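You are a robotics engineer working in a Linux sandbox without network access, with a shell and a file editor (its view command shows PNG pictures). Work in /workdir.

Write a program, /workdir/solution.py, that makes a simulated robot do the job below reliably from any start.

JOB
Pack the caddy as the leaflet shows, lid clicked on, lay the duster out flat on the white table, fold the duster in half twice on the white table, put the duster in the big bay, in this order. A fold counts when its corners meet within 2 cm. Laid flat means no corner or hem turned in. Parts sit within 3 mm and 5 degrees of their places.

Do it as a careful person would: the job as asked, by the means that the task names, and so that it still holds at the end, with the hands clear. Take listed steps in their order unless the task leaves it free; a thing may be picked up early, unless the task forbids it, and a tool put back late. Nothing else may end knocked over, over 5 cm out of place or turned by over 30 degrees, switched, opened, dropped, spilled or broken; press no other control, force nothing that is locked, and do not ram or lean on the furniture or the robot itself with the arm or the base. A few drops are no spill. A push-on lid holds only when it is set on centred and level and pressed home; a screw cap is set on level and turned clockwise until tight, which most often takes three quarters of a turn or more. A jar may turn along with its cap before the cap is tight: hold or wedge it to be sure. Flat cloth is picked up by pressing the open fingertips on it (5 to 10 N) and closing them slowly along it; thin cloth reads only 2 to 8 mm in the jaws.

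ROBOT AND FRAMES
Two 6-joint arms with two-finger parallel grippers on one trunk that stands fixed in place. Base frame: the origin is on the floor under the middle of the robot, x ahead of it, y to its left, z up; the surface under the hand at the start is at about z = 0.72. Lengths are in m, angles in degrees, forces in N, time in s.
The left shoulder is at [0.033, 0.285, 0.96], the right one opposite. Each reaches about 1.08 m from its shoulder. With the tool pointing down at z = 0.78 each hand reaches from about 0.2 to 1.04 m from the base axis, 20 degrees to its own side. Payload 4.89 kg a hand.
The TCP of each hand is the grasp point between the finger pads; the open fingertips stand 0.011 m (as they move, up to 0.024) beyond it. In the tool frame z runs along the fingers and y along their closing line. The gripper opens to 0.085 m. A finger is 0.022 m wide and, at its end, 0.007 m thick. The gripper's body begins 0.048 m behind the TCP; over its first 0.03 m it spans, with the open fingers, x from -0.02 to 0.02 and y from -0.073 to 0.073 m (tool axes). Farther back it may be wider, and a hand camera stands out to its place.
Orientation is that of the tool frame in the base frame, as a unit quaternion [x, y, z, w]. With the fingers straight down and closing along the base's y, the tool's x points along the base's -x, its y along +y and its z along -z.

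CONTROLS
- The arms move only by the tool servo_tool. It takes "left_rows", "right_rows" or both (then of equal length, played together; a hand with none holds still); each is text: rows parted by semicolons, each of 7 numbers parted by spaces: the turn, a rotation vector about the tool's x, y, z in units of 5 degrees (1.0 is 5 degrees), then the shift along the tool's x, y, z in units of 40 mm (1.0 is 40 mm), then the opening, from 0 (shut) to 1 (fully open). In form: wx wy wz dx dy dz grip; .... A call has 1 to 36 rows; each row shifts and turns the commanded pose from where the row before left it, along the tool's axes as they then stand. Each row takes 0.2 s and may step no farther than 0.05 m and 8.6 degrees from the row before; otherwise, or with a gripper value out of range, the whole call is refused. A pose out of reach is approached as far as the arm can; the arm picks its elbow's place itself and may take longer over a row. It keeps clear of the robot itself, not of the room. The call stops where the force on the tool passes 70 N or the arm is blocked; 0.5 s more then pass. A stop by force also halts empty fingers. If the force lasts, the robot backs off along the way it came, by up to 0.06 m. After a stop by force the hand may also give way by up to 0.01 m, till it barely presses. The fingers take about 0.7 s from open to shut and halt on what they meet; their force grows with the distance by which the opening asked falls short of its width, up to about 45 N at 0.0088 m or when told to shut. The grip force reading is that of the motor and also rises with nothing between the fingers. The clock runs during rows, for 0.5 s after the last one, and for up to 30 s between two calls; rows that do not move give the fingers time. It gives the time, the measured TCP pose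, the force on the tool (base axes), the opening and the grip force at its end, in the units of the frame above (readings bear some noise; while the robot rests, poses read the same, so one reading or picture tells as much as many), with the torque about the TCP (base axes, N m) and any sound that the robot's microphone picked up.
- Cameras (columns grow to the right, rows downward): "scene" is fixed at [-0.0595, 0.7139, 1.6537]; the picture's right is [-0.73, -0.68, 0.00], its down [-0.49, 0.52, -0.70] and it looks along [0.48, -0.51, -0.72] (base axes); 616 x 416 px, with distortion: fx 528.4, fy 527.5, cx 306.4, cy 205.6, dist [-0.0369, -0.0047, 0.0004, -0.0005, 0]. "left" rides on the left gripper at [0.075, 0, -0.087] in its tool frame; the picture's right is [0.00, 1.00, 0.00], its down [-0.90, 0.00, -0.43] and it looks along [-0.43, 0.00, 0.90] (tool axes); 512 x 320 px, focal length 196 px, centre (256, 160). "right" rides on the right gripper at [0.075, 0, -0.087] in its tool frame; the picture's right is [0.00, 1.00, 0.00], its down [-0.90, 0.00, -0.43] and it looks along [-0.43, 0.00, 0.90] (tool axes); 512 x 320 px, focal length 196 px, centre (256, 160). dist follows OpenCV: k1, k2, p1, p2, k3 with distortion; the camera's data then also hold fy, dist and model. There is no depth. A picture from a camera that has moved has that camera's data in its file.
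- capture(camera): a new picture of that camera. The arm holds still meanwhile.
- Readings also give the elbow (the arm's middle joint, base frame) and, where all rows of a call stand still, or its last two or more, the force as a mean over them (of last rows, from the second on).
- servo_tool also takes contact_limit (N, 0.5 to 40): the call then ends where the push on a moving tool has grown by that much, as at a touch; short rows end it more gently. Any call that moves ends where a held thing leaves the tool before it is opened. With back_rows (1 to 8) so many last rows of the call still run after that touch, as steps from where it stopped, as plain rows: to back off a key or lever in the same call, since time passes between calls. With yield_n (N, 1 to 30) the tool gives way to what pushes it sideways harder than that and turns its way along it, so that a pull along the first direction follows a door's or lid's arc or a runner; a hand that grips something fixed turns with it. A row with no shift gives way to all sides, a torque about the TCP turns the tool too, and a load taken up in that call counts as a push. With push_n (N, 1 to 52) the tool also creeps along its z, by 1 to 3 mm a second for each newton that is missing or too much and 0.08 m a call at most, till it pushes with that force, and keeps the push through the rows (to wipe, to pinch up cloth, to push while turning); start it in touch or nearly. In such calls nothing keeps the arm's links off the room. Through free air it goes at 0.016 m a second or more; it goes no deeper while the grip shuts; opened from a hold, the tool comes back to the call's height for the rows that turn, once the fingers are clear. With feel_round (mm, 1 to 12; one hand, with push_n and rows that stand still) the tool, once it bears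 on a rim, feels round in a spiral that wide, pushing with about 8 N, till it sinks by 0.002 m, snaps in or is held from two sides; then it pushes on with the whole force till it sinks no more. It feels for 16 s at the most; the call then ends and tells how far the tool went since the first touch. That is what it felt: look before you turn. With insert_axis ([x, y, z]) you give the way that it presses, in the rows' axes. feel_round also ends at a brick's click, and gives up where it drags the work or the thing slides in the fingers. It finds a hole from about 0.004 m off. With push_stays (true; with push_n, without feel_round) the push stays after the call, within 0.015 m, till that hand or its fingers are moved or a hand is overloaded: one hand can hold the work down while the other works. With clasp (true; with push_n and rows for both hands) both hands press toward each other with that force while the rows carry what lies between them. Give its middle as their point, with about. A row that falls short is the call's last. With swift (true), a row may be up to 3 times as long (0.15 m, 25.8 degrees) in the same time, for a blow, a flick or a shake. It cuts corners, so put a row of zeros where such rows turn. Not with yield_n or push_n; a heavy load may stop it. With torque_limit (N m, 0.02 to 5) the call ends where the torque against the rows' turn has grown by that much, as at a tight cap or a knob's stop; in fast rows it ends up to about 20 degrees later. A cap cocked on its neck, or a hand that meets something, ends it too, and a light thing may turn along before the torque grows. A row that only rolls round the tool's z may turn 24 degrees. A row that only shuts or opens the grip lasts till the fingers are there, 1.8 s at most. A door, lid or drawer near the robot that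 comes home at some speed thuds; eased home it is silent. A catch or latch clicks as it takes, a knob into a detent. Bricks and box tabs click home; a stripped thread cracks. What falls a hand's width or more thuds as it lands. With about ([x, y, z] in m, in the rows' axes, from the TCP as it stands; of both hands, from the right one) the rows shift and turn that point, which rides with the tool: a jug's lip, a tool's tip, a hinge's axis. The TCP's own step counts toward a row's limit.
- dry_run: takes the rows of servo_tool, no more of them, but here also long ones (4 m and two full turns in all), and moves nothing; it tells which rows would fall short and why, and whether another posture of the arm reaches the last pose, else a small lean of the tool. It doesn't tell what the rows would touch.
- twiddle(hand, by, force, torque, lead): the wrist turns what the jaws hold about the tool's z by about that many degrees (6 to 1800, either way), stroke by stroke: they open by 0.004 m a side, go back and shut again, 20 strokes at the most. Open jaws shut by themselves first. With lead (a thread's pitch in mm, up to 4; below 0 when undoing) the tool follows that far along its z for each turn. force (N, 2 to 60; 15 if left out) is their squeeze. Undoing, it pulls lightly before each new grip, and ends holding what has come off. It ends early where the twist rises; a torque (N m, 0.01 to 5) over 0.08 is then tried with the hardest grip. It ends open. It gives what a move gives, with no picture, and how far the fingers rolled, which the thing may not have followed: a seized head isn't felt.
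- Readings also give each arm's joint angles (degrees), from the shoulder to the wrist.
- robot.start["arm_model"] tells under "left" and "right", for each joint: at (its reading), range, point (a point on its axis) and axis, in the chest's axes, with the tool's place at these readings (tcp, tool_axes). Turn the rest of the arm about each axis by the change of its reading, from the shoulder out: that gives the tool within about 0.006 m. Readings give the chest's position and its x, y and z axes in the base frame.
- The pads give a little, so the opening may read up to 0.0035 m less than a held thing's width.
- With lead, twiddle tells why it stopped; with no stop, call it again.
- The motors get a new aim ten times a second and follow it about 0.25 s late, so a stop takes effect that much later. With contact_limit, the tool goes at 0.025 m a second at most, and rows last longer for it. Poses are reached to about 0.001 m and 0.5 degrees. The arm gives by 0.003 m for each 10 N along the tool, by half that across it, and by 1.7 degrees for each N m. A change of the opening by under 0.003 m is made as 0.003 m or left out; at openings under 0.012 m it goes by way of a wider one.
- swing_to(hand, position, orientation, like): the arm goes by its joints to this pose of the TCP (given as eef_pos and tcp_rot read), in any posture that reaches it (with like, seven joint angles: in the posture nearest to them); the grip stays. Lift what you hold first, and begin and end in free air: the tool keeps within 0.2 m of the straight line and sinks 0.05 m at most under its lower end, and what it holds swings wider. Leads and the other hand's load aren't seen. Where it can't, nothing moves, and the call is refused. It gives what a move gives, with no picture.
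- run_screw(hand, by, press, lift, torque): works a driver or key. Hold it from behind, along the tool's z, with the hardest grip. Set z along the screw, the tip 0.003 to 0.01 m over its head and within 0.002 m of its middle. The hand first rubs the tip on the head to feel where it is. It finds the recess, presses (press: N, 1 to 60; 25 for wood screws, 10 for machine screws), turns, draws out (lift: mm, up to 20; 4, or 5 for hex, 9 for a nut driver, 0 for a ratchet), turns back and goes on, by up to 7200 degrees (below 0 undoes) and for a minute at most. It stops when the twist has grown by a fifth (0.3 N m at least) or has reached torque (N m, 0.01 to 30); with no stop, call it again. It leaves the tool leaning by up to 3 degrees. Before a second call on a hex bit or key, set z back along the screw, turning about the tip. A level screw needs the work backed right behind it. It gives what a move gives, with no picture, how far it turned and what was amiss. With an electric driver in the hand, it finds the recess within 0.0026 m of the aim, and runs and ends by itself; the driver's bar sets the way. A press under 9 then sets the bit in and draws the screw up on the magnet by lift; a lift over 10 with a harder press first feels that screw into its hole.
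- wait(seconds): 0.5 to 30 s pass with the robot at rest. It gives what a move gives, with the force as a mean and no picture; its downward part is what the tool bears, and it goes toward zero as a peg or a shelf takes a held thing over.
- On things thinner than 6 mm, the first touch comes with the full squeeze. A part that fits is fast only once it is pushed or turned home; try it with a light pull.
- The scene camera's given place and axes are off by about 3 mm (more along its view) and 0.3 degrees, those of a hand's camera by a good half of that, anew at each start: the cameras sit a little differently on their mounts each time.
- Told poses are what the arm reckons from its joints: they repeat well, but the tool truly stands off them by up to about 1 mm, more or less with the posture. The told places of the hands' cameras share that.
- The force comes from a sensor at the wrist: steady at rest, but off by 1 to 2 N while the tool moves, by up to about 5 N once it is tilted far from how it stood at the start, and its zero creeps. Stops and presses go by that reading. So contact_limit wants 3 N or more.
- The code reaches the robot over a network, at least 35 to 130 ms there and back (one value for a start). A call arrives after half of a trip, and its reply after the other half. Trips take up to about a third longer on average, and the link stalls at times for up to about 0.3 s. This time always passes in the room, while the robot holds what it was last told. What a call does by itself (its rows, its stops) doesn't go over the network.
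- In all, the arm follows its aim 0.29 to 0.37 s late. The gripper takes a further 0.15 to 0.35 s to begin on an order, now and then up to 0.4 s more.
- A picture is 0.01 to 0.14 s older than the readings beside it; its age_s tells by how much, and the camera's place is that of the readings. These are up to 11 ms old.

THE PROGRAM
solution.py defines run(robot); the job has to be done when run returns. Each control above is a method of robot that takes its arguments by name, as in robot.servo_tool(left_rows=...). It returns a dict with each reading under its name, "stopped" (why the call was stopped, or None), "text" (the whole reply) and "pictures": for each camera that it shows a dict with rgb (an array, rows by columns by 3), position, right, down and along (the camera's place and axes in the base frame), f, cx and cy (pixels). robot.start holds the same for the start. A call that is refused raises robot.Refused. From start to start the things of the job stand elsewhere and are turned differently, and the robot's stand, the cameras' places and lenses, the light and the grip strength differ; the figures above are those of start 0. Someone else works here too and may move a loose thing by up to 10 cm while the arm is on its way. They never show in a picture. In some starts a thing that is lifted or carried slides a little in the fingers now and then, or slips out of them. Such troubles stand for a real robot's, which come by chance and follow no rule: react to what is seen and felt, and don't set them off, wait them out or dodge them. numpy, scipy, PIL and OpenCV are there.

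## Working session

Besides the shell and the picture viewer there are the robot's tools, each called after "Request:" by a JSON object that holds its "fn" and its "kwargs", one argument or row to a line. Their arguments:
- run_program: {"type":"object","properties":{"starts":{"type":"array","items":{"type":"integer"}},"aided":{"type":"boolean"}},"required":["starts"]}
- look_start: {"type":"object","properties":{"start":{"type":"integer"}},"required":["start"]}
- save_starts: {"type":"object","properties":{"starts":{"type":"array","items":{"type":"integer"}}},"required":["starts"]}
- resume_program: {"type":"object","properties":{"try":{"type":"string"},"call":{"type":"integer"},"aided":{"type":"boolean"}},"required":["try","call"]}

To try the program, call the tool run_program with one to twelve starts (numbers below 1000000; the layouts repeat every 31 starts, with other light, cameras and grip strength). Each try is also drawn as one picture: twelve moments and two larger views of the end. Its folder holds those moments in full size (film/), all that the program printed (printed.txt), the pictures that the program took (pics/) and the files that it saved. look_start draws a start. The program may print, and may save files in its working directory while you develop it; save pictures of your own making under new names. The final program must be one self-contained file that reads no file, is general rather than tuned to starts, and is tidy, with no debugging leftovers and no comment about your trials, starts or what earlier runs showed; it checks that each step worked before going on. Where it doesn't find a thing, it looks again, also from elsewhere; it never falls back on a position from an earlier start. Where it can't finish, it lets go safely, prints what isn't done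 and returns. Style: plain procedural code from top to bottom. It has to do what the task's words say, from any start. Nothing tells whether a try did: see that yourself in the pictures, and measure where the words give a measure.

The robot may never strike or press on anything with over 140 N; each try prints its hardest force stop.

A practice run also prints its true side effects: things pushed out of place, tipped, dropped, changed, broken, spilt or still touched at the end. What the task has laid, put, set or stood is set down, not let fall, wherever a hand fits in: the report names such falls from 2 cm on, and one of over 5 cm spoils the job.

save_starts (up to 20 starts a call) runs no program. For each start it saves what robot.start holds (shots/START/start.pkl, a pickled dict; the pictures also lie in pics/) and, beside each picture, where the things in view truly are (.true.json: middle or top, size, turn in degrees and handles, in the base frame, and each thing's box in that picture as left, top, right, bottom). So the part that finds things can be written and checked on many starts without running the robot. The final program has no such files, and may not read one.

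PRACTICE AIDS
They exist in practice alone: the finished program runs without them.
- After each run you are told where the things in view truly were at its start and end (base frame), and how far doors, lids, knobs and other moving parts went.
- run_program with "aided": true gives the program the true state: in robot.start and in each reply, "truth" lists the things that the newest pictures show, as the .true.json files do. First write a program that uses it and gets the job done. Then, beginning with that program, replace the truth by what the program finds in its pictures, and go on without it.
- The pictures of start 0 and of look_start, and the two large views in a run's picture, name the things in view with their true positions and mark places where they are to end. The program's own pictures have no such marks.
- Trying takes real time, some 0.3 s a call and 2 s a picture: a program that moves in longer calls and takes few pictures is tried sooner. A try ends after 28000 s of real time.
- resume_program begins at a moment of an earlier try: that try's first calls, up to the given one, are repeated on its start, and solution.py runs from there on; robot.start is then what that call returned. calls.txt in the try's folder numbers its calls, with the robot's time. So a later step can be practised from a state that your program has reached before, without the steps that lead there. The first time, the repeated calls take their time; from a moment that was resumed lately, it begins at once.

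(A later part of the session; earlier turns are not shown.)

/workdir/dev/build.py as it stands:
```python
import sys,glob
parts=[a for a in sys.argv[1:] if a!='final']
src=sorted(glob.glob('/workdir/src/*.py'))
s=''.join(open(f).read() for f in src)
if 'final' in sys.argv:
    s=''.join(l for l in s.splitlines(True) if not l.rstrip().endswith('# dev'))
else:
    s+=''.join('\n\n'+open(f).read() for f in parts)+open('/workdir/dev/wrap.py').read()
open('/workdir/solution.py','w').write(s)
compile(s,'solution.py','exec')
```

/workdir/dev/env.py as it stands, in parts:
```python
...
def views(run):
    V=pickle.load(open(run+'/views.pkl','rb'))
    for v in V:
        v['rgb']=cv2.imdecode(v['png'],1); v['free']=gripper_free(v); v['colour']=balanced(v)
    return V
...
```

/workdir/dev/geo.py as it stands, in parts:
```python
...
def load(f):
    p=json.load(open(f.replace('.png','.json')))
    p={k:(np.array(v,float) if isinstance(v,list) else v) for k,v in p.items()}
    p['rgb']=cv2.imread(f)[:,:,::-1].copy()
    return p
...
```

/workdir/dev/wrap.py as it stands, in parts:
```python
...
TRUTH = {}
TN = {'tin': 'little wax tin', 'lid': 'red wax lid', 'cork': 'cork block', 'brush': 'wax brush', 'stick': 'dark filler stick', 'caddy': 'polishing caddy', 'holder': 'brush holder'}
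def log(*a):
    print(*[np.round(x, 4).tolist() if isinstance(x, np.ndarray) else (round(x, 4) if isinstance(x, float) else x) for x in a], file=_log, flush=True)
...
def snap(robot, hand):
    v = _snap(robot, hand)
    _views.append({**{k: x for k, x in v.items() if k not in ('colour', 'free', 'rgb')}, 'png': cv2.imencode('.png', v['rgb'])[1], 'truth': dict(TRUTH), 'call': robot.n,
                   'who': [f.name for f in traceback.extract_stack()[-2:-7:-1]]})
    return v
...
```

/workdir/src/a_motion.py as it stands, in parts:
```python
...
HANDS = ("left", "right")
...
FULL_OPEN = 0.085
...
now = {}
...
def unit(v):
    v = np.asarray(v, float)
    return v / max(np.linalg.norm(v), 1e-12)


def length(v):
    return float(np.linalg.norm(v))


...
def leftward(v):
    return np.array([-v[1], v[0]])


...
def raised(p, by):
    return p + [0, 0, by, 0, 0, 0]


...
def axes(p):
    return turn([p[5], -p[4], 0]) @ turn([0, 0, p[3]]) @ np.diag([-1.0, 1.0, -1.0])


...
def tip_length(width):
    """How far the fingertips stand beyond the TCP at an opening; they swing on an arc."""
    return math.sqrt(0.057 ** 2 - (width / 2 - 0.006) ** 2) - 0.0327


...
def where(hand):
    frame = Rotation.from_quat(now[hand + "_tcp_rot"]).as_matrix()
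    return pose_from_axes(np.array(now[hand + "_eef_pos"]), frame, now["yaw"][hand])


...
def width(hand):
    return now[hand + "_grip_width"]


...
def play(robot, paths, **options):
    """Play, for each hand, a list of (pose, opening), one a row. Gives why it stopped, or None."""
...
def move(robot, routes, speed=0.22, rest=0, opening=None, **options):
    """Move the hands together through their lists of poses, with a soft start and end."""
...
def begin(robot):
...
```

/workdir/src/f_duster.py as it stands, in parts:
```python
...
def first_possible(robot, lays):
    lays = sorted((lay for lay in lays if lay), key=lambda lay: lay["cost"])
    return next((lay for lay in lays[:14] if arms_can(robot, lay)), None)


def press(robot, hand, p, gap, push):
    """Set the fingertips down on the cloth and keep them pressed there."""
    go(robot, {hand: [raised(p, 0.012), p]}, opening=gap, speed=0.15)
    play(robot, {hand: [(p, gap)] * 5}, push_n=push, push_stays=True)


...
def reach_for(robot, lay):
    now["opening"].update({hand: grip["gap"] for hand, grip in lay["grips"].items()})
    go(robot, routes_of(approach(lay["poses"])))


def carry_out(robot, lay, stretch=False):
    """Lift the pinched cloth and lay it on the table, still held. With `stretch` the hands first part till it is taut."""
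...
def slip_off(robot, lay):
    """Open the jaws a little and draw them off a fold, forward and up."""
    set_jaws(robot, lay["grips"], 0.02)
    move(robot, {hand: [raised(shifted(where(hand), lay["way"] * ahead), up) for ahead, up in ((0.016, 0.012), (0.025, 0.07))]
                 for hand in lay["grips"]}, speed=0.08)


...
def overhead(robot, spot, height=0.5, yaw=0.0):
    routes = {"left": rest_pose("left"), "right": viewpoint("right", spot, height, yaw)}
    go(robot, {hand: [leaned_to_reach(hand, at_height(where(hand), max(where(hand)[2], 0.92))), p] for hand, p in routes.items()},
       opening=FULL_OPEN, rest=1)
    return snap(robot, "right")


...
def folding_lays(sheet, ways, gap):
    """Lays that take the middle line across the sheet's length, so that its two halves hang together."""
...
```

```bash
cd /workdir; for r in 016 017 018 019 020; do echo "== $r"; dev/sm $r | cut -c1-330; done; python3 - <<'P'
import pickle
V=pickle.load(open('/workdir/runs/020_start186/views.pkl','rb'))
print(V[-1]['truth']['duster'])
P
```

```text
== 016
93 0 ('right',) |
== 017
148 60 |
== 018
155 push 4 low 0 gap2 0.04 | N:19 l:33 l:54 l:88 l:93(s26 c8 h6) r0.0 l:92(s24 c22 h2) l:93(s21 c15 h3) i:99(s2 c6 h1)  || flat 1.0 l2.0 r2.0  || fold1 [1, 7] l3.2 r2.5  || fold2 17 l2.7  || bay 12
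156 push 4 low 0 gap2 0.056 | N:16 d:34 l:46 r0.7 l:47 l:74 l:77 l:77 l:83 l1.0 l:95(s17 c20 h2) i:98(s5 c29 h2) l:94(s33 c35 h3)
157 push 8 low 1 gap2 0.056 | N:20 l:32 l:45 l:91(s43 c12 h3) l:95(s9 c20 h2) i:97(s5 c3 h2)  || flat 0.97 l2.0 r2.0  || fold1 [10, 13] l3.1 r2.8  || fold2 35 l3.1  || bay 37
158 push 8 low 0 gap2 0.04 | N:15 l:32 l:37 l0.0 l:92(s30 c15 h15) l:93(s32 c20 h2) l:93(s23 c16 h10) i:96(s11 c16 h2) r1.2 r1.2 l:94(s20 c21 h2) i:97(s7 c15 h1)  || flat 0.98 l2.0 r2.0  || fold1 [6, 26] l2.0 r2.0  || fold2 175 l2.0  || bay 178
159 push 8 low 1 gap2 0.056 |
160 push 8 low 0 gap2 0.056 | N:17 l:39 l0.0 l0.0 l:39 l0.8 l:52 l:97(s8 c21 h2) i:98(s3 c20 h2) l:96(s10 c27 h1) i:97(s5 c24 h2) l0.0 l:95(s12 c25 h8) i:96(s16 c26 h7) l:96(s8 c21 h2)
161 push 8 low 1 gap2 0.056 | N:18 d:37 l:28 l:57 r0.0 l:59 l:55 l:56 l:95(s15 c30 h12) i:98(s5 c13 h2)  || flat 0.97 l2.0 r2.0  || fold1 [10, 19] l7.5 l3.2 r2.9  || fold2 44 l4.4  || bay 60
162 push 8 low 0 gap2 0.056 | N:18 l:46 l:84 l:98(s4 c33 h4) i:99(s4 c30 h2) l:97(s11 c30 h1) i:100(s5 c30 h1) l:101(s5 c25 h2) i:100(s7 c23 h3) l:98(s11 c54 h22) l:98(s7 c28 h2)
163 push 4 low 0 gap2 0.056 | N:19 l:26 l:46 r0.0 r0.0 r0.0 !pinch did not
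164 push 4 low 1 gap2 0.056 | N:21 d:39 l:43 r0.0 l:42 l:44 l:66 l:96(s11 c16 h2) i:96(s11 c5 h4)  || flat 0.97 l1.9 r2.4  || fold1 [5, 18] l2.9 r2.4  || fold2 55 l11.2  || bay 46
165 push 4 low 0 gap2 0.056 |
166 push 4 low 0 gap2 0.04 | N:18 d:35 l:65 l:97(s6 c21 h6) i:96(s8 c23 h7) r0.0 l:89 l:95(s5 c32 h12) i:97(s5 c22 h10) l:90(s44 c18 h12) l:95(s4 c34 h17) l:92(s42 c25 h13)
== 019
167 in 0.028 low 1 push 9 gap2 0.058 log 0 |
168 in 0.028 low 0 push 9 gap2 0.03 log 0 | N:22 l:34 l:59 l:62 l:68 l:77 r1.2 l:88 l:93(s22 c13 h5) i:97(s6 c12 h6) l1.2 l:94(s16 c15 h13) i:92(s36 c15 h7) l:94(s27 c9 h3) l1.2 l:91(s38 c29 h9)
169 in 0.017 low 1 push 9 gap2 0.058 log 0 | N:14 d:36 l0.0 l:37 r0.0 l:53 l:87 l:93(s27 c17 h10) l:91(s29 c28 h14) l:98(s7 c13 h2) i:100(s9 c11 h2) l:96(s14 c23 h3) i:99(s0 c26 h3) l:99(s3 c18 h4) i:100(s4 c16 h2)
170 in 0.017 low 1 push 14 gap2 0.058 log 0 | N:16 l:76 r1.2 l:72 l1.2 l:90(s54 c6 h11) l:33 l:45 d:45 l:56 l:89 r1.2 l:91(s26 c20 h8) l:96(s17 c14 h5) s:96(s16 c13 h4)  || flat 0.95 l2.4 r2.0  || fold1 [9, 22] l2.0 r2.4 !pinch no good l3.2 r3.2  || fold2 136 l2.0  || bay 176
171 in 0.017 low 0 push 9 gap2 0.058 log 1 | N:16 d:24 l:59 r0.0 l:86 l:86 l:85 r1.1 l:86 l0.8 l1.1 l:81 r1.1 l:94(s12 c31 h4) i:97(s5 c24 h2) r0.0 l:94(s12 c24 h2) i:97(s6 c24 h2) l:93(s35 c24 h19) r0.0
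172 in 0.028 low 1 push 9 gap2 0.058 log 0 | N:13 d:33 l:44 l:62 l:92(s23 c71 h33) l:95(s20 c10 h3) i:98(s4 c8 h3) s:98(s3 c8 h3)  || flat 0.97 l1.9 r1.9  || fold1 [14, 43] l1.9 r2.9 !pinch no good l1.9 r2.9 !pinch no good l1.9 r2.9 !pinch no good
173 in 0.028 low 1 push 14 gap2 0.03 log 0 | N:18 d:25 l:45 l:90(s33 c11 h28) l:93(s28 c11 h2) l:93(s16 c9 h2) i:97(s7 c7 h2)  || flat 0.99 l1.9 r1.9  || fold1 [3, 10] l1.6 r2.4 !pinch no good l1.9 r4.8 !pinch no good l1.9 r3.2 !pinch no good
174 in 0.017 low 1 push 14 gap2 0.03 log 0 | N:23 d:40 l:57 r1.2 l:88 l0.0 l:93(s27 c16 h4) r1.2 l:94(s9 c53 h13) l:96(s22 c21 h4) i:98(s2 c26 h2) l:98(s3 c24 h2) i:93(s30 c11 h5) l:89 l1.2 l:97(s6 c26 h3) i:99(s2 c23 h1)
175 in 0.028 low 1 push 9 gap2 0.058 log 0 | N:18 l:39 r0.0 l:54 l:82 l1.2 l:88 l:96(s9 c6 h2)  || flat 0.97 l2.0 r2.0  || fold1 [8, 14] l3.2 r2.4  || fold2 35 l0.0 l2.4  || bay 87
176 in 0.028 low 1 push 9 gap2 0.058 log 0 | N:16 d:29 l:31 l:39 r0.4 l:40 r1.1 l:36 d:28 l0.0 l:37 l0.0 l:82 l:92(s44 c30 h3) l:94(s16 c29 h5) i:93(s45 c41 h10) l:89 l1.1 l0.0
177 in 0.028 low 1 push 14 gap2 0.03 log 1 | N:19 l:22 d:39 l:59 l:96(s4 c12 h3) i:97(s8 c13 h3) l:84 r0.0 l:93(s31 c29 h3) l:79 r0.0 l:96(s7 c23 h3) i:96(s7 c22 h4) l1.2 l:84 r0.0 l:90(s23 c67 h29)
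178 in 0.028 low 0 push 14 gap2 0.03 log 0 | N:16 l:69 l:80 l:96(s14 c22 h8) i:98(s8 c27 h11) l:97(s6 c26 h3) i:95(s27 c14 h4) l:97(s17 c26 h7) i:98(s5 c15 h7) l0.0 l:94(s27 c22 h6) l:95(s17 c28 h3) i:86 l:89
== 020
179 in 0.036 pinch 14 spread 14 gap1 0.054 | N:15 d:20 d:26 l:63 l:72 l:59 l:58 r1.1 !duster slipped l:17 d:22 l:24 d:29
180 in 0.036 pinch 14 spread 6 gap1 0.03 | N:17 l:27 l:48 l:70 r1.2 l:74 l:68 l0.0 l:89 l:83 l0.8 l:83 r1.2 l:88 l0.0 l:86 r1.2
181 in 0.023 pinch 8 spread 14 gap1 0.054 | N:20 l:38 !arm did not l:17 d:23 l:44 r0.0 l:43 d:29 l:70 l0.0 l:87 r0.0 l:89 l:88
182 in 0.023 pinch 8 spread 14 gap1 0.03 | N:16 l:33 l:52 l0.0 l0.0 l:89 r0.0 l:94(s19 c18 h4) l:88 !arm did not l:27 d:25 l:36 l:59 l:87
183 in 0.023 pinch 14 spread 14 gap1 0.03 | N:14 l:34 l:39 r0.0 l:35 l:34 r0.0 l:27 d:36 l:29 l0.0 l0.0 l0.0 !pinch did not l:29 l:34 l:40
184 in 0.023 pinch 8 spread 6 gap1 0.03 | N:17 d:22 l:31 l:38 r0.0 l:87 l:91(s36 c13 h3) l1.2 l:94(s19 c13 h3) l1.2 l:92(s20 c29 h5) l:91(s25 c12 h4) l:90(s46 c13 h4) l:95(s21 c12 h3)
185 in 0.023 pinch 8 spread 14 gap1 0.03 | N:17 d:29 l:83 l:98(s6 c12 h2) r0.7 l:91(s44 c9 h7) l:91(s29 c7 h12) r1.0 !arm did not l:87 l:91(s34 c14 h9) r1.0 l:94(s13 c13 h8) s:96(s8 c10 h5) s:97(s6 c8 h4)
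186 in 0.023 pinch 14 spread 14 gap1 0.03 | N:18 l:29 l:42 l:84 l:90(s29 c10 h8) l:92(s23 c8 h9) l:93(s8 c27 h20) r0.0 l:87 l:86 r0.0 l:84 l:87 r0.0
187 in 0.048 pinch 14 spread 14 gap1 0.03 | N:16 d:25 l:69 r0.0 l:79 !duster slipped l:17 l:26 l:30 d:41 l:36 l:64 r0.0 r0.8 l:69
188 in 0.023 pinch 8 spread 14 gap1 0.054 | N:20 l:40 l:53 r0.0 l:90(s37 c15 h7) l:95(s11 c11 h2) l:64 !duster slipped l:18 d:34 l:58 d:32 l:46
189 in 0.023 pinch 8 spread 14 gap1 0.054 | N:16 l:37 l:78 l1.2 l:88 r0.0 l:95(s13 c13 h3) l:94(s11 c8 h6) l:97(s4 c5 h6) s:98(s3 c5 h3) s:99(s3 c4 h2) s:99(s4 c4 h2)  || flat 0.99 l2.4 r2.1  || fold1 [37, 50] l0.0 r2.1 !pinch no good l2.1 r2.1  || fold2 206 l6.9  || bay 297
190 in 0.023 pinch 8 spread 6 gap1 0.054 | N:13 l:63 l0.4 l:95(s15 c9 h6) l:85 l0.0 l:75 r0.0 l:64 l:84 l:93(s26 c10 h13) l:83 l:80 l:91(s37 c15 h9) l0.0
{'name': 'duster', 'centre': [0.439, -0.179, 0.723], 'corners': [[0.33, -0.307, 0.722], [0.593, -0.335, 0.722], [0.593, -0.008, 0.726], [0.323, -0.067, 0.721]], 'top_z': 0.751, 'own_corners': [[0.593, -0.008, 0.726], [0.593, -0.335, 0.722], [0.33, -0.307, 0.722], [0.323, -0.067, 0.721]], 'lies_open': 0.79}Traceback (most recent call last):
  File "<stdin>", line 8, in <module>
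ValueError: could not convert string to float: '[0.2151,'
Traceback (most recent call last):
  File "<stdin>", line 8, in <module>
ValueError: could not convert string to float: '[0.1684,'
Traceback (most recent call last):
  File "<stdin>", line 8, in <module>
ValueError: could not convert string to float: '[0.1736,'
Traceback (most recent call last):
  File "<stdin>", line 8, in <module>
ValueError: could not convert string to float: '[0.1616,'
Traceback (most recent call last):
  File "<stdin>", line 8, in <module>
ValueError: could not convert string to float: '[0.1235,'
Traceback (most recent call last):
  File "<stdin>", line 8, in <module>
ValueError: could not convert string to float: '[0.2039,'
Traceback (most recent call last):
  File "<stdin>", line 8, in <module>
ValueError: could not convert string to float: '[0.2141,'
Traceback (most recent call last):
  File "<stdin>", line 8, in <module>
ValueError: could not convert string to float: '[0.2887,'
Traceback (most recent call last):
  File "<stdin>", line 8, in <module>
ValueError: could not convert string to float: '[0.2037,'
Traceback (most recent call last):
  File "<stdin>", line 8, in <module>
ValueError: could not convert string to float: '[0.2307,'
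Traceback (most recent call last):
  File "<stdin>", line 8, in <module>
ValueError: could not convert string to float: '[0.2189,'
Traceback (most recent call last):
  File "<stdin>", line 8, in <module>
ValueError: could not convert string to float: '[0.21,'
Traceback (most recent call last):
  File "<stdin>", line 8, in <module>
ValueError: could not convert string to float: '[0.2203,'
Traceback (most recent call last):
  File "<stdin>", line 8, in <module>
ValueError: could not convert string to float: '[0.173,'
Traceback (most recent call last):
  File "<stdin>", line 8, in <module>
ValueError: could not convert string to float: '[0.1793,'
Traceback (most recent call last):
  File "<stdin>", line 8, in <module>
ValueError: could not convert string to float: '[0.122,'
```

```bash
cd /workdir; for d in 019_start173 018_start155 020_start189 019_start175; do echo == $d; grep -n -E 'MEET|SPOT' runs/$d/log.txt; grep -B6 'MEET f' runs/$d/log.txt | grep '^#' | cut -c1-150; done; head -5 runs/019_start173/calls.txt; grep -n "def clearance" -A22 src/*.py; grep -n "def gripper_balls" -A14 src/*.py
```

```text
== 019_start173
158:SPOT [0.6713, -0.1453] [-0.0957, -0.1353] (84, 88)
376:MEET flat [325, 327, 331, 335, 465, 467] 0.99 0.73
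412:MEET fold1 [3, 10, 329, 331, 335, 338] 0.5 0.736
#218 450.4 overhead<look_at_duster   L15[0.4504 0.4495 1.0810|-0.1 0.0 0.1] F[0.1, 0.0, -0.8] w0.0845 R15[0.6444 -0.1760 1.1119|-89.7 -0.4 10.1] F[1.0
#219 capture 37 right overhead<look_at_duster<measure_sheet [[0.483, 0.046, 0.721], [0.808, 0.049, 0.721], [0.815, -0.282, 0.721], [0.48, -0.281, 0.72
#220 456.7 overhead<look_at_duster   L27[0.4504 0.4496 1.0809|-0.1 0.0 0.1] F[-0.1, -0.4, -0.4] w0.0845 R27[0.6435 -0.0599 1.1112|89.8 0.1 -9.8] F[1.0
#221 capture 38 right overhead<look_at_duster<measure_sheet [[0.483, 0.046, 0.721], [0.808, 0.049, 0.721], [0.815, -0.282, 0.721], [0.48, -0.281, 0.72
#236 504.1 overhead<look_at_duster   L34[0.4503 0.4505 1.0791|0.2 0.1 -0.1] F[0.1, -1.0, 0.2] w0.0851 R34[0.6720 -0.2037 1.1116|-90.1 0.1 9.8] F[-0.2,
#237 capture 39 right overhead<look_at_duster<measure_sheet [[0.607, 0.017, 0.721], [0.617, 0.018, 0.721], [0.855, -0.212, 0.722], [0.852, -0.212, 0.7
#238 510.5 overhead<look_at_duster   L27[0.4502 0.4505 1.0792|0.2 0.1 -0.1] F[-0.2, -1.0, -0.3] w0.0851 R27[0.6738 -0.0989 1.1112|89.8 -0.1 -10.0] F[1
#239 capture 40 right overhead<look_at_duster<measure_sheet [[0.607, 0.017, 0.721], [0.617, 0.018, 0.721], [0.855, -0.212, 0.722], [0.852, -0.212, 0.7
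== 018_start155
176:SPOT [0.4709, -0.1977] [-0.0461, -0.1377] (84, 88)
463:MEET flat [324, 325, 333, 333, 462, 468] 1.0 0.731
499:MEET fold1 [1, 7, 328, 328, 334, 334] 0.52 0.73
536:MEET fold2 [3, 5, 6, 13, 14, 17] 0.27 0.737
563:MEET bay [2, 5, 7, 10, 10, 12] 0.26 0.742
#267 558.8 overhead<look_at_duster   L15[0.4504 0.4495 1.0799|0.1 -0.2 -0.1] F[0.0, -1.1, 0.3] w0.0840 R15[0.4693 -0.2402 1.1114|-90.0 -0.1 10.1] F[-0
#268 capture 40 right overhead<look_at_duster<measure_sheet [[0.64, -0.025, 0.721], [0.627, -0.349, 0.721], [0.294, -0.34, 0.721], [0.315, -0.008, 0.7
#269 565.2 overhead<look_at_duster   L27[0.4504 0.4495 1.0799|0.2 -0.2 -0.1] F[0.1, -0.8, 0.3] w0.0840 R27[0.4690 -0.1202 1.1120|89.9 -0.1 -10.0] F[0.
#270 capture 41 right overhead<look_at_duster<measure_sheet [[0.64, -0.025, 0.721], [0.627, -0.349, 0.721], [0.294, -0.34, 0.721], [0.315, -0.008, 0.7
#285 602.3 overhead<look_at_duster   L36[0.4488 0.4501 1.0807|0.0 0.1 0.1] F[0.4, -1.7, 0.1] w0.0848 R36[0.4704 -0.2567 1.1111|-89.9 0.2 10.2] F[0.3, 
#286 capture 42 right overhead<look_at_duster<measure_sheet [[0.419, -0.032, 0.721], [0.652, -0.263, 0.722], [0.658, -0.266, 0.721], [0.418, -0.033, 0
#287 608.8 overhead<look_at_duster   L27[0.4488 0.4501 1.0807|0.3 0.1 0.0] F[0.4, -1.2, -0.2] w0.0848 R27[0.4807 -0.1479 1.1113|89.9 0.1 -10.3] F[0.7,
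#288 capture 43 right overhead<look_at_duster<measure_sheet [[0.419, -0.032, 0.721], [0.652, -0.263, 0.722], [0.658, -0.266, 0.721], [0.418, -0.033, 0
#303 641.4 overhead<look_at_duster   L31[0.3821 -0.1297 0.8052|-90.0 25.1 -13.8] F[-0.1, -0.5, 1.7] w0.0853 R31[0.3830 -0.2596 0.7754|90.0 25.4 -1.4] 
#304 647.7 overhead<look_at_duster   L28[0.4512 0.4506 1.0792|-0.2 -0.1 -0.1] F[0.8, -0.6, 0.6] w0.0853 R28[0.4723 -0.2575 1.1108|-90.2 -0.1 10.1] F[0
#305 capture 44 right overhead<look_at_duster<measure_sheet [[0.548, -0.116, 0.721], [0.561, -0.119, 0.723], [0.565, -0.116, 0.721], [0.561, -0.121, 0
#306 654.1 overhead<look_at_duster   L27[0.4512 0.4505 1.0792|0.3 -0.1 -0.0] F[0.5, -0.5, 0.1] w0.0853 R27[0.4791 -0.1383 1.1115|90.1 -0.2 -10.2] F[1.
#307 capture 45 right overhead<look_at_duster<measure_sheet [[0.548, -0.116, 0.721], [0.561, -0.119, 0.723], [0.565, -0.116, 0.721], [0.561, -0.121, 0
== 020_start189
219:SPOT [0.7217, -0.0734] [-0.0953, -0.2134] (84, 88)
546:MEET flat [327, 331, 332, 334, 463, 473] 0.99 0.729
586:MEET fold1 [37, 50, 299, 332, 335, 366] 0.52 0.748
658:MEET fold2 [33, 93, 101, 106, 116, 206] 0.33 0.764
686:MEET bay [132, 135, 164, 252, 262, 297] 0.37 0.768
#327 663.8 overhead<look_at_duster   L15[0.4501 0.4497 1.0800|0.0 -0.3 0.3] F[0.6, 0.3, -0.6] w0.0852 R15[0.7082 -0.1508 1.1109|-90.1 0.0 10.1] F[-0.3
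#328 capture 62 right overhead<look_at_duster<measure_sheet [[0.862, -0.273, 0.721], [0.536, -0.246, 0.721], [0.553, 0.085, 0.725], [0.884, 0.06, 0.72
#329 670.3 overhead<look_at_duster   L27[0.4502 0.4499 1.0799|0.0 0.0 -0.2] F[0.1, 0.2, -1.1] w0.0852 R27[0.7092 -0.0326 1.1120|90.2 0.0 -9.7] F[0.1, 
#330 capture 63 right overhead<look_at_duster<measure_sheet [[0.862, -0.273, 0.721], [0.536, -0.246, 0.721], [0.553, 0.085, 0.725], [0.884, 0.06, 0.72
#349 717.7 overhead<look_at_duster   L34[0.4485 0.4490 1.0806|-0.1 -0.0 -0.1] F[-0.4, -0.4, -0.9] w0.0852 R34[0.7205 -0.1320 1.1111|-89.9 0.1 10.0] F[
#350 capture 68 right overhead<look_at_duster<measure_sheet [[0.891, -0.184, 0.721], [0.892, -0.135, 0.73], [0.645, 0.087, 0.721], [0.681, 0.077, 0.72
#351 724.2 overhead<look_at_duster   L27[0.4504 0.4498 1.0809|-0.1 -0.0 -0.1] F[-0.3, -0.3, -0.6] w0.0852 R27[0.7226 -0.0254 1.1116|90.1 0.0 -10.1] F[
#352 capture 69 right overhead<look_at_duster<measure_sheet [[0.891, -0.184, 0.721], [0.892, -0.135, 0.73], [0.645, 0.087, 0.721], [0.681, 0.077, 0.72
#388 817.0 overhead<look_at_duster   L29[0.4494 0.4495 1.0799|0.2 0.3 0.0] F[-0.2, 0.4, -0.7] w0.0852 R29[0.7204 -0.1315 1.1118|-89.6 0.2 9.7] F[-0.6,
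#389 capture 78 right overhead<look_at_duster<measure_sheet [[0.839, -0.064, 0.737], [0.872, -0.151, 0.73], [0.81, -0.065, 0.721], [0.769, 0.027, 0.72
#390 823.3 overhead<look_at_duster   L26[0.4495 0.4496 1.0799|-0.2 -0.0 -0.1] F[-0.5, 0.0, -0.6] w0.0852 R26[0.7374 -0.0503 1.1126|89.7 2.9 -8.3] F[-0
#391 capture 79 right overhead<look_at_duster<measure_sheet [[0.839, -0.064, 0.737], [0.872, -0.151, 0.73], [0.81, -0.065, 0.721], [0.769, 0.027, 0.72
== 019_start175
232:SPOT [0.719, -0.0695] [-0.098, -0.1595] (84, 88)
453:MEET flat [319, 324, 324, 333, 460, 460] 0.97 0.735
489:MEET fold1 [8, 14, 330, 330, 333, 334] 0.51 0.734
525:MEET fold2 [15, 19, 28, 32, 33, 35] 0.26 0.742
561:MEET bay [13, 40, 46, 47, 60, 87] 0.27 0.76
#280 593.6 overhead<look_at_duster   L15[0.4505 0.4498 1.0805|-0.3 -0.5 -0.2] F[-0.2, -0.4, -1.5] w0.0852 R15[0.7517 -0.1182 1.1102|-90.4 -0.2 10.0] F
#281 capture 47 right overhead<look_at_duster<measure_sheet [[0.911, -0.227, 0.724], [0.918, 0.106, 0.731], [0.594, 0.106, 0.732], [0.587, -0.213, 0.7
#282 599.8 overhead<look_at_duster   L26[0.4502 0.4499 1.0805|0.2 0.5 -0.2] F[0.6, 0.0, -0.8] w0.0852 R26[0.7322 -0.0114 1.1135|90.0 3.2 -8.6] F[0.2, 
#283 capture 48 right overhead<look_at_duster<measure_sheet [[0.911, -0.227, 0.724], [0.918, 0.106, 0.731], [0.594, 0.106, 0.732], [0.587, -0.213, 0.7
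#298 637.9 overhead<look_at_duster   L34[0.4508 0.4500 1.0812|0.0 -0.3 0.3] F[0.5, -0.6, -0.9] w0.0852 R34[0.7203 -0.1276 1.1111|-89.9 -0.3 9.9] F[0.3
#299 capture 49 right overhead<look_at_duster<measure_sheet [[0.899, -0.137, 0.729], [0.662, 0.097, 0.734], [0.667, 0.097, 0.721], [0.899, -0.138, 0.7
#300 644.3 overhead<look_at_duster   L27[0.4509 0.4497 1.0813|0.0 0.1 0.0] F[0.1, -0.1, -1.2] w0.0852 R27[0.7268 -0.0176 1.1113|89.8 0.3 -10.1] F[0.0,
#301 capture 50 right overhead<look_at_duster<measure_sheet [[0.899, -0.137, 0.729], [0.662, 0.097, 0.734], [0.667, 0.097, 0.721], [0.899, -0.138, 0.7
#316 682.5 overhead<look_at_duster   L29[0.4527 0.4498 1.0813|-0.1 -0.2 0.2] F[1.1, -0.5, -1.8] w0.0852 R29[0.7176 -0.1269 1.1110|-89.8 0.3 9.7] F[0.8
#317 capture 51 right overhead<look_at_duster<measure_sheet [[0.789, 0.012, 0.742], [0.775, -0.007, 0.721], [0.802, 0.01, 0.728], [0.809, -0.003, 0.72
#318 688.9 overhead<look_at_duster   L27[0.4499 0.4500 1.0795|-0.2 0.1 -0.2] F[0.2, -0.1, -0.4] w0.0852 R27[0.7223 -0.0092 1.1115|90.1 0.2 -9.9] F[0.5
#319 capture 52 right overhead<look_at_duster<measure_sheet [[0.789, 0.012, 0.742], [0.775, -0.007, 0.721], [0.802, 0.01, 0.728], [0.809, -0.003, 0.72
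1 3.1 s servo_tool
2 3.2 s capture
3 5.5 s servo_tool
4 5.6 s capture
5 8.0 s servo_tool
src/d_packing.py:19:def clearance(middles, radii, beside):
src/d_packing.py-20-    """The least gap between the balls and the known things, other than those named."""
src/d_packing.py-21-    things = []
src/d_packing.py-22-    for name, place in now["places"].items():
src/d_packing.py-23-        if name == "caddy":
src/d_packing.py-24-            things += [(place, CADDY_SIZE, PLATE_Z, False),
src/d_packing.py-25-                       (np.append(in_base(place, BAY_MIDDLE), place[2]), (0.23, CADDY_SIZE[1]), WALL_Z, False)]
src/d_packing.py-26-        elif name == "holder":
src/d_packing.py-27-            things.append((place, HOLDER_SIZE, HOLDER_Z, False))
src/d_packing.py-28-        elif name not in beside:
src/d_packing.py-29-            part = PARTS[name]
src/d_packing.py-30-            things.append((place, part["size"], now["feet"][name] + part["height"], part["round"]))
src/d_packing.py-31-    least = 1.0
src/d_packing.py-32-    for place, size, top, rounded in things:
src/d_packing.py-33-        local = spun(middles[:, :2] - place[:2], -place[2])
src/d_packing.py-34-        aside = np.linalg.norm(local, axis=1) - size[0] / 2 if rounded else np.linalg.norm(np.maximum(np.abs(local) - np.array(size) / 2, 0), axis=1)
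src/d_packing.py-35-        least = min(least, (np.hypot(np.maximum(aside, 0), np.maximum(middles[:, 2] - top, 0)) - radii).min())
src/d_packing.py-36-    if now.get("heap") is not None:
src/d_packing.py-37-        aside = np.linalg.norm(middles[:, None, :2] - now["heap"], axis=2).min(1)
src/d_packing.py-38-        least = min(least, (np.hypot(aside, np.maximum(middles[:, 2] - 0.745, 0)) - radii).min() + 0.006)
src/d_packing.py-39-    return least
src/d_packing.py-40-
src/d_packing.py-41-
src/d_packing.py:8:def gripper_balls(p, gap):
src/d_packing.py-9-    """The hand as balls: their middles in the base frame and their radii."""
src/d_packing.py-10-    half, tip = gap / 2, tip_length(gap)
src/d_packing.py-11-    balls = [(x, side * (half + 0.004), z, 0.004) for x in (-0.007, 0.0, 0.007) for side in (-1, 1) for z in (tip - 0.004, tip - 0.018)]
src/d_packing.py-12-    balls += [(0.0, side * y, z, radius) for side in (-1, 1) for y, z, radius in
src/d_packing.py-13-              ((half + 0.011, tip - 0.036, 0.013), (half / 2 + 0.034, -0.04, 0.016), (0.053, -0.066, 0.02), (0.018, -0.066, 0.02))]
src/d_packing.py-14-    balls += [(0.0, 0.0, -0.11, 0.042)] + [(0.08, y, -0.1, 0.02) for y in (-0.02, 0.02)]
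src/d_packing.py-15-    balls = np.array(balls)
src/d_packing.py-16-    return p[:3] + balls[:, :3] @ axes(p).T, balls[:, 3]
src/d_packing.py-17-
src/d_packing.py-18-
src/d_packing.py-19-def clearance(middles, radii, beside):
src/d_packing.py-20-    """The least gap between the balls and the known things, other than those named."""
src/d_packing.py-21-    things = []
src/d_packing.py-22-    for name, place in now["places"].items():
```

```bash
cd /workdir; cat src/d_packing.py | sed -n 1,140p; grep -n "^def " src/d_packing.py src/c_things.py
```

```text
# ---------------------------------------------------------------- finding the way among the things

PACKER = "left"


def gripper_balls(p, gap):
    """The hand as balls: their middles in the base frame and their radii."""
    half, tip = gap / 2, tip_length(gap)
    balls = [(x, side * (half + 0.004), z, 0.004) for x in (-0.007, 0.0, 0.007) for side in (-1, 1) for z in (tip - 0.004, tip - 0.018)]
    balls += [(0.0, side * y, z, radius) for side in (-1, 1) for y, z, radius in
              ((half + 0.011, tip - 0.036, 0.013), (half / 2 + 0.034, -0.04, 0.016), (0.053, -0.066, 0.02), (0.018, -0.066, 0.02))]
    balls += [(0.0, 0.0, -0.11, 0.042)] + [(0.08, y, -0.1, 0.02) for y in (-0.02, 0.02)]
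    balls = np.array(balls)
    return p[:3] + balls[:, :3] @ axes(p).T, balls[:, 3]


def clearance(middles, radii, beside):
    """The least gap between the balls and the known things, other than those named."""
    things = []
    for name, place in now["places"].items():
        if name == "caddy":
            things += [(place, CADDY_SIZE, PLATE_Z, False),
                       (np.append(in_base(place, BAY_MIDDLE), place[2]), (0.23, CADDY_SIZE[1]), WALL_Z, False)]
        elif name == "holder":
            things.append((place, HOLDER_SIZE, HOLDER_Z, False))
        elif name not in beside:
            part = PARTS[name]
            things.append((place, part["size"], now["feet"][name] + part["height"], part["round"]))
    least = 1.0
    for place, size, top, rounded in things:
        local = spun(middles[:, :2] - place[:2], -place[2])
        aside = np.linalg.norm(local, axis=1) - size[0] / 2 if rounded else np.linalg.norm(np.maximum(np.abs(local) - np.array(size) / 2, 0), axis=1)
        least = min(least, (np.hypot(np.maximum(aside, 0), np.maximum(middles[:, 2] - top, 0)) - radii).min())
    if now.get("heap") is not None:
        aside = np.linalg.norm(middles[:, None, :2] - now["heap"], axis=2).min(1)
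        least = min(least, (np.hypot(aside, np.maximum(middles[:, 2] - 0.745, 0)) - radii).min() + 0.006)
    return least


def way_round(a, b):
    """The level stations from pose a to pose b that keep the hand away from the leaflet behind the caddy."""
    caddy = now["places"]["caddy"]
    local = [spun(p[:2] - caddy[:2], -caddy[2]) for p in (a, b)]
    if max(local[0][0], local[1][0]) < 0.1 or max(local[0][1], local[1][1]) < -0.2:
        return [a, b]
    corner = in_base(caddy, [0.05, min(local[0][1], local[1][1])])
    return [a, np.concatenate([corner, (a[2:] + b[2:]) / 2]), b]


def travel(robot, p, **options):
    """Bring the empty packing hand to a pose, over the top of everything on the table."""
    here = where(PACKER)
    z = max(0.86, here[2], p[2])
    stations = way_round(at_height(here, z), at_height(p, z)) if length(here[:2] - p[:2]) > 0.03 else []
    go(robot, {PACKER: [leaned_to_reach(PACKER, station) for station in stations] + [p]}, rest=1, **options)


def look_over(robot, spot, height=0.45):
    p = viewpoint(PACKER, np.array(spot, float), height)
    here = where(PACKER)
    go(robot, {PACKER: [leaned_to_reach(PACKER, at_height(here, max(here[2], min(p[2], 1.05)))), p],
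               "right": [at_height(where("right"), max(1.0, where("right")[2])), rest_pose("right")]}, rest=1, opening=FULL_OPEN)
    return snap(robot, PACKER)


# ---------------------------------------------------------------- looking for things

def find_caddy(robot):
    """Find the caddy from high above, and give the views that were taken."""
    views = []
    for spot in ((0.44, 0.12), (0.68, 0.08), (0.6, 0.35), (0.6, -0.15)):
        views.append(look_over(robot, spot))
        place = find_thing(views, "caddy", (0.25, -0.3), (1.0, 0.7), (4, 2)) if len(views) > 1 else None
        if place is not None:
            now["places"]["caddy"] = place
            return views
    raise Trouble("the caddy is not to be seen")


def find_parts(robot, names, views=()):
    """Find loose things from high above, looking from more places while any is missing."""
    caddy, views, missing = now["places"]["caddy"], list(views), list(names)
    if len(views) < 2 or caddy[0] > 0.6:
        views.append(look_over(robot, caddy[:2] + [0.12, -0.24]))
    for spot in ((-0.08, -0.24), (0.2, -0.3), (0.0, -0.45), (0.0, 0.0), None):
        for name in list(missing):
            place = find_thing(views, name, caddy[:2] + [-0.2, -0.6], caddy[:2] + [0.38, -0.11], (3, 2))
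            if place is not None:
                missing.remove(name)
                note_place(views, name, place)
        if not missing:
            outline = duster_outline(views, caddy[:2] + [0.0, -0.46])
            now["heap"] = None if outline is None else outline[::10]
            return
        if spot:
            views = views[-1:] + [look_over(robot, caddy[:2] + spot, 0.4)]
    raise Trouble("the %s is not to be seen" % missing[0])


def note_place(views, name, place):
    if name == "holder":
        fill_holder(views, place)
    else:
        now["places"][name], now["feet"][name] = place, TABLE_Z


def caddy_views(views, held=()):
    hiding = [standing_solid(name, 0.003) for name in now["packed"]] + list(held)
    return [covered(view, hiding) for view in views]


def learn_camera(robot):
    """See the pockets from three sides, which tells how the hand's camera really sits on its mount."""
    for _ in range(3):
        caddy = now["places"]["caddy"]
        views = []
        for yaw in (-80, 0, 100):
            travel(robot, leaned_to_reach(PACKER, pose(in_base(caddy, [-0.1, -0.01]), 0.82, yaw)))
            views.append(snap(robot, PACKER))
        fit = fit_outlines(caddy_views(views), caddy, outline_model("caddy"), (10, 5, 2, 2), ["mount"])
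        log("MOUNT", fit["mount"], fit["match"], fit["place"])  # dev
        if fit["match"] > 0.8:
            now["places"]["caddy"], now["mount"][PACKER] = fit["place"], now["mount"][PACKER] + fit["mount"]
            return
        find_caddy(robot)
    raise Trouble("the caddy's pockets do not show clearly")


# ---------------------------------------------------------------- taking a part

def hold_of(p, xy, foot):
    """A hand's pose as it would be if the part that it grips stood at the origin and the hand headed along x."""
    return pose(spun(p[:2] - xy, -p[3]), p[2] - foot, 0.0, spun(p[4:], -p[3]))


def holding_at(hold, place, z):
    """The hand's pose that puts the foot of the held part at a place."""
    return pose(in_base(place, hold[:2]), z + hold[2], place[2], spun(hold[4:], place[2]))
src/d_packing.py:8:def gripper_balls(p, gap):
src/d_packing.py:19:def clearance(middles, radii, beside):
src/d_packing.py:42:def way_round(a, b):
src/d_packing.py:52:def travel(robot, p, **options):
src/d_packing.py:60:def look_over(robot, spot, height=0.45):
src/d_packing.py:70:def find_caddy(robot):
src/d_packing.py:82:def find_parts(robot, names, views=()):
src/d_packing.py:102:def note_place(views, name, place):
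src/d_packing.py:109:def caddy_views(views, held=()):
src/d_packing.py:114:def learn_camera(robot):
src/d_packing.py:133:def hold_of(p, xy, foot):
src/d_packing.py:138:def holding_at(hold, place, z):
src/d_packing.py:143:def held_foot(hold, p):
src/d_packing.py:147:def seated_pose(name, hold):
src/d_packing.py:152:def plan_grasp(name):
src/d_packing.py:173:def hover_over(name, p):
src/d_packing.py:177:def look_closely(robot, name):
src/d_packing.py:209:def holds():
src/d_packing.py:213:def grip_at(robot, p, over, gap, thick, doubt=0.004):
src/d_packing.py:229:def take(robot, name):
src/d_packing.py:246:def carry(robot, name, load, goal):
src/d_packing.py:268:def load_of(name, hold):
src/d_packing.py:272:def note_caddy(place):
src/d_packing.py:277:def refit_caddy(view, hiding):
src/d_packing.py:287:def aim(robot, name, hold):
src/d_packing.py:320:def lower_in(robot, name, seated):
src/d_packing.py:332:def release(robot, rise):
src/d_packing.py:339:def set_down(robot, name, load, grips):
src/d_packing.py:359:def turned_about(p, yaws):
src/d_packing.py:365:def look_for(robot, name):
src/d_packing.py:383:def own_axes(name, lie):
src/d_packing.py:395:def bring_to_table(robot, name, lie):
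src/d_packing.py:428:def recover(robot, name):
src/d_packing.py:449:def sits_right(robot, name):
src/d_packing.py:464:def press_lid(robot):
src/d_packing.py:478:def put_in(robot, name):
src/d_packing.py:501:def pack(robot, name):
src/d_packing.py:513:def pack_caddy(robot):
src/c_things.py:32:def in_base(place, points):
src/c_things.py:37:def seat_of(name):
src/c_things.py:42:def solid(size, levels, rounded=False, middle=(0.0, 0.0)):
src/c_things.py:48:def part_solid(name, foot, margin=0.0):
src/c_things.py:53:def outline_model(name, foot=TABLE_Z):
src/c_things.py:76:def covered(view, solids):
src/c_things.py:85:def sample(picture, pixels):
src/c_things.py:89:def find_edges(view, place, model, reach):
src/c_things.py:125:def fit_outlines(views, place, model, reaches=(6, 3, 2), also=()):
src/c_things.py:161:def refit(views, place, model, also=()):
src/c_things.py:170:def depth_and_hue(colour):
src/c_things.py:176:def between(values, limits):
src/c_things.py:180:def standing_solid(name, margin=0.0):
src/c_things.py:190:def likely_places(views, name, low, high):
src/c_things.py:223:def find_thing(views, name, low, high, reaches):
src/c_things.py:235:def fill_holder(views, holder):
src/c_things.py:258:def upright_lie(name, place, foot):
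src/c_things.py:262:def pieces_of(name):
src/c_things.py:272:def lying(corners, lie):
src/c_things.py:276:def drawn(view, pieces):
src/c_things.py:287:def colour_cells(view):
src/c_things.py:297:def colour_table(cells):
src/c_things.py:302:def learn_colours(views, name):
src/c_things.py:316:def with_likeness(views, name):
src/c_things.py:328:def lie_score(views, pieces, lie):
src/c_things.py:339:def find_lie(views, name, spot, reach):
src/c_things.py:368:def shows_lettering(views, lie):
```

```bash
cd /workdir; cat > dev/lab.py <<'P'
import os
PINCH_ROWS = 10; PINCH_PUSH = 8; PINCH_GAP = 0.044; SLACK = 0.008; FOLD_TIP = 25.0; SKEW = 45; BAY_BITE = 0.03; BAY_TIP = 10.0; ROUNDS = 11
CORNER_INSET = 0.023; SQUARE_MORE = 0.0025; SPREAD_PUSH = 6; STROKE = 0.06; FOLD_INSET = 0.016; FOLD_PUSH = 8
def K():
    return np.array(TRUTH['duster']['own_corners'])
def meet(tag):
    k = K()
    text = '%s %s %s %s' % (tag, sorted(round(length(k[i] - k[j]) * 1000) for i in range(4) for j in range(i)), TRUTH['duster']['lies_open'], TRUTH['duster']['top_z'])
    log('MEET', text); print(text)
def lab_begin(robot, spot):
    begin(robot)
    now['opening'] = {h: FULL_OPEN for h in HANDS}
    for h in HANDS: now['yaw'][h] = where(h)[3]
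    now['spot'] = now['duster'] = np.array(spot); now['heap'] = None; now['held'] = []
    for name in ('caddy', 'holder'):
        t = TRUTH.get(TN[name])
        if t: now['places'][name] = np.array([*(t.get('centre') or t.get('top'))[:2], t.get('yaw', 0.0)])
P
cat > dev/x9.py <<'P'
def run(robot):
    print(_time.time(), list(robot.start.keys())[-8:], list(TRUTH))
    print({k: v for k, v in TRUTH.get(TN['caddy'], {}).items()})
    print(os.getcwd(), os.path.exists('/workdir/dev/lab.py'), os.cpu_count())
P
python3 dev/build.py dev/lab.py dev/x9.py
```

```text
(no output)
```

Request:
{"fn": "resume_program", "kwargs": {
  "try": "runs/019_start173",
  "call": 238,
  "aided": true
}}

```text
start 173: the program ran to its end; ended at 510 s after 0 calls; force stops 0; side effects: none; picture: runs/021_start173/film.png
truly, at the start (base frame, m): little wax tin middle [0.769, -0.009, 0.736], turned 12.0 degrees; cork block middle [0.633, 0.043, 0.735], turned -10.0 degrees; dark filler stick middle [0.778, 0.097, 0.755], turned -105.0 degrees; wax brush middle [0.73, 0.109, 0.767], turned -105.0 degrees; red wax lid middle [0.54, 0.081, 0.725], turned 111.0 degrees; duster middle [0.73, -0.173, 0.743], its own corners [[0.766, -0.186, 0.721], [0.723, -0.273, 0.721], [0.75, -0.15, 0.776], [0.714, -0.075, 0.721]], 20% lying open; white table top [0.767, -0.01, 0.72], turned -90.0 degrees; big bay top [0.694, 0.26, 0.725], turned -90.0 degrees; polishing caddy middle [0.658, 0.26, 0.734], turned -90.0 degrees; brush holder middle [0.754, 0.103, 0.73], turned -105.0 degrees; caddy leaflet middle [0.927, 0.359, 0.853], turned -90.0 degrees
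truly, at the end (base frame, m): little wax tin middle [0.543, 0.329, 0.742], turned -29.0 degrees; cork block middle [0.542, 0.266, 0.741], turned -90.0 degrees; dark filler stick middle [0.542, 0.217, 0.756], turned 180.0 degrees; wax brush middle [0.543, 0.176, 0.768], turned -125.0 degrees; red wax lid middle [0.543, 0.329, 0.758], turned 90.0 degrees; duster middle [0.68, -0.15, 0.722], its own corners [[0.607, 0.017, 0.721], [0.617, 0.018, 0.721], [0.855, -0.212, 0.722], [0.852, -0.212, 0.721]], 50% lying open; white table top [0.767, -0.01, 0.72], turned -90.0 degrees; big bay top [0.694, 0.259, 0.725], turned -90.0 degrees; brush holder middle [0.754, 0.103, 0.73], turned -105.0 degrees; polishing caddy middle [0.658, 0.259, 0.734], turned -90.0 degrees
1798100405.3001304 ['right_elbow', "left joints allow a turn about the tool's z of", "right joints allow a turn about the tool's z of", 'chest position', 'chest axes', 'truth', 'pictures', 'arm_model'] ['little wax tin', 'cork block', 'dark filler stick', 'wax brush', 'red wax lid', 'duster', 'white table', 'big bay', 'brush holder', 'polishing caddy']
{'name': 'polishing caddy', 'centre': [0.658, 0.259, 0.734], 'size': [0.212, 0.302, 0.028], 'yaw': -90.0, 'tilt': 0, 'foot_top_z': [0.72, 0.748]}
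/workdir/runs/021_start173 True 2
```

Request:
{"fn": "resume_program", "kwargs": {
  "try": "runs/018_start155",
  "call": 287,
  "aided": true
}}

```text
start 155: the program ran to its end; ended at 609 s after 0 calls; force stops 1, the hardest at 70 N; side effects: none; picture: runs/022_start155/film.png
truly, at the start (base frame, m): little wax tin middle [0.292, 0.03, 0.736], turned 120.0 degrees; cork block middle [0.388, 0.03, 0.735], turned -6.0 degrees; dark filler stick middle [0.547, 0.043, 0.755], turned -90.0 degrees; wax brush middle [0.497, 0.043, 0.767], turned -90.0 degrees; red wax lid middle [0.557, -0.063, 0.725], turned 7.0 degrees; duster middle [0.465, -0.226, 0.744], its own corners [[0.505, -0.272, 0.721], [0.454, -0.365, 0.721], [0.537, -0.259, 0.735], [0.399, -0.083, 0.721]], 21% lying open; white table top [0.517, -0.06, 0.72], turned -90.0 degrees; big bay top [0.444, 0.21, 0.725], turned -90.0 degrees; caddy leaflet middle [0.718, 0.28, 0.853], turned -92.0 degrees; brush holder middle [0.522, 0.043, 0.73], turned -90.0 degrees; polishing caddy middle [0.408, 0.21, 0.734], turned -90.0 degrees
truly, at the end (base frame, m): little wax tin middle [0.297, 0.28, 0.742], turned 98.0 degrees; cork block middle [0.296, 0.217, 0.741], turned -90.0 degrees; dark filler stick middle [0.296, 0.167, 0.756], turned 179.0 degrees; wax brush middle [0.296, 0.126, 0.768], turned -116.0 degrees; red wax lid middle [0.297, 0.28, 0.758], turned -14.0 degrees; duster middle [0.483, -0.201, 0.721], its own corners [[0.419, -0.032, 0.721], [0.652, -0.263, 0.722], [0.658, -0.266, 0.721], [0.418, -0.033, 0.721]], 52% lying open; white table top [0.517, -0.06, 0.72], turned -90.0 degrees; big bay top [0.446, 0.209, 0.725], turned -90.0 degrees;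 caddy leaflet middle [0.718, 0.28, 0.853], turned -92.0 degrees; brush holder middle [0.522, 0.043, 0.73], turned -90.0 degrees; polishing caddy middle [0.41, 0.209, 0.734], turned -90.0 degrees
1798101490.7446463 ["left joints allow a turn about the tool's z of", "right joints allow a turn about the tool's z of", 'chest position', 'chest axes', 'stops so far', 'truth', 'pictures', 'arm_model'] ['little wax tin', 'cork block', 'dark filler stick', 'wax brush', 'red wax lid', 'duster', 'white table', 'big bay', 'caddy leaflet', 'brush holder', 'polishing caddy']
{'name': 'polishing caddy', 'centre': [0.41, 0.209, 0.734], 'size': [0.212, 0.302, 0.028], 'yaw': -90.0, 'tilt': 0, 'foot_top_z': [0.72, 0.748]}
/workdir/runs/022_start155 True 2
```

```bash
cd /workdir
cat >> dev/lab.py <<'P'
def pop():
    lines = open('/workdir/dev/queue.txt').read().strip().split('\n')
    open('/workdir/dev/queue.txt', 'w').write('\n'.join(lines[1:]) + '\n')
    print(lines[0]); log('PARAMS', lines[0])
    return eval('dict(%s)' % lines[0])
def true_strip(w=0.166):
    k = K()[:, :2]; j = 1 + int(np.argmin(np.linalg.norm(k[1:] - k[0], axis=1))); rest = [i for i in (1, 2, 3) if i != j]
    a, b = k[[0, j]].mean(0), k[rest].mean(0)
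    if leftward(b - a) @ (np.array(TRUTH['duster']['centre'][:2]) - a) < 0: a, b = b, a
    n = leftward(unit(b - a)); c = np.array([a, b, b + n * w, a + n * w])
    return {'corners': c, 'sides': np.linalg.norm(np.roll(c, -1, 0) - c, axis=1)}
P
cat > dev/x9.py <<'P'
def close_on(robot, hands, gap, step=0.0032, end=0.0):
    count, paths = round((gap - end) / step), {}
    for hand in hands:
        p, paths[hand] = where(hand), []
        for row in range(1, count + 4):
            asked, reached = [end + (gap - end) * np.clip(1 - late / count, 0, 1) for late in (row, row - 1.5)]
            back = axes(p)[:, 2] * (tip_length(gap) - tip_length(reached))
            paths[hand].append((raised(p + [*back, 0, 0, 0], 0.0012 * max(0, row - count)), asked))
    play(robot, paths)
def run(robot):
    global FOLD_PUSH, FOLD_INSET, FOLD_TIP
    V = pop()
    lab_begin(robot, [0.6713, -0.1453] if TRUTH['white table']['top'][0] > 0.7 else [0.4709, -0.1977])
    FOLD_PUSH = V.get('push', 8); FOLD_INSET = V.get('inset', 0.016); FOLD_TIP = V.get('tip', 25.0); gap = V.get('gap', 0.03)
    sheet = true_strip(); c = sheet['corners']; along = unit(c[1] - c[0]); P = (c[0] + c[1]) / 2
    sheet['corners'] = c + along * V.get('off', 0.0)
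    k0 = K()
    def drawn_in(tag):
        d = (K() - k0)[:, :2]; s = -np.sign((k0[:, :2] - P) @ along)
        print(tag, 'in', np.round(d @ along * s * 1000).astype(int).tolist(), 'across', np.round(d @ leftward(along) * 1000).astype(int).tolist(), 'w %.1f %.1f' % (width(O) * 1000, width(M) * 1000))
    lay = first_possible(robot, folding_lays(sheet, (180, 150, 210, 0), gap))
    O = min(HANDS, key=lambda h: length(lay['grips'][h]['at'] - P)); M = 'left' if O == 'right' else 'right'
    reach_for(robot, lay)
    if V.get('first') is not None:
        press(robot, M, lay['poses'][M], gap, FOLD_PUSH); close_on(robot, [M], gap)
        move(robot, {M: raised(where(M), 0.003 + V['first'])}, opening=0.0, rest=1, speed=0.05); drawn_in('M'); snap(robot, O)
        press(robot, O, lay['poses'][O], gap, FOLD_PUSH); close_on(robot, [O], gap)
        move(robot, {O: raised(where(O), 0.003)}, opening=0.0, rest=1)
    else:
        for hand in HANDS: press(robot, hand, lay['poses'][hand], gap, FOLD_PUSH)
        snap(robot, O)
        close_on(robot, HANDS, gap, V.get('step', 0.0032))
        move(robot, {hand: raised(where(hand), 0.003) for hand in HANDS}, opening=0.0, rest=1)
    drawn_in('pinch'); snap(robot, O); snap(robot, M)
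    if V.get('full', 1):
        carry_out(robot, lay); meet('landed'); slip_off(robot, lay); meet('fold2')
        k = K()[:, :2]; print('along way', np.round((k - k.mean(0)) @ lay['way'] * 1000).astype(int).tolist(), 'across', np.round((k - k.mean(0)) @ leftward(lay['way']) * 1000).astype(int).tolist(), 'z', K()[:, 2].tolist())
        overhead(robot, now['spot'], 0.33)
P
python3 dev/build.py dev/lab.py dev/x9.py; cat > dev/queue.txt <<'P'
gap=0.03
gap=0.03, first=0.02
P
```

```text
(no output)
```

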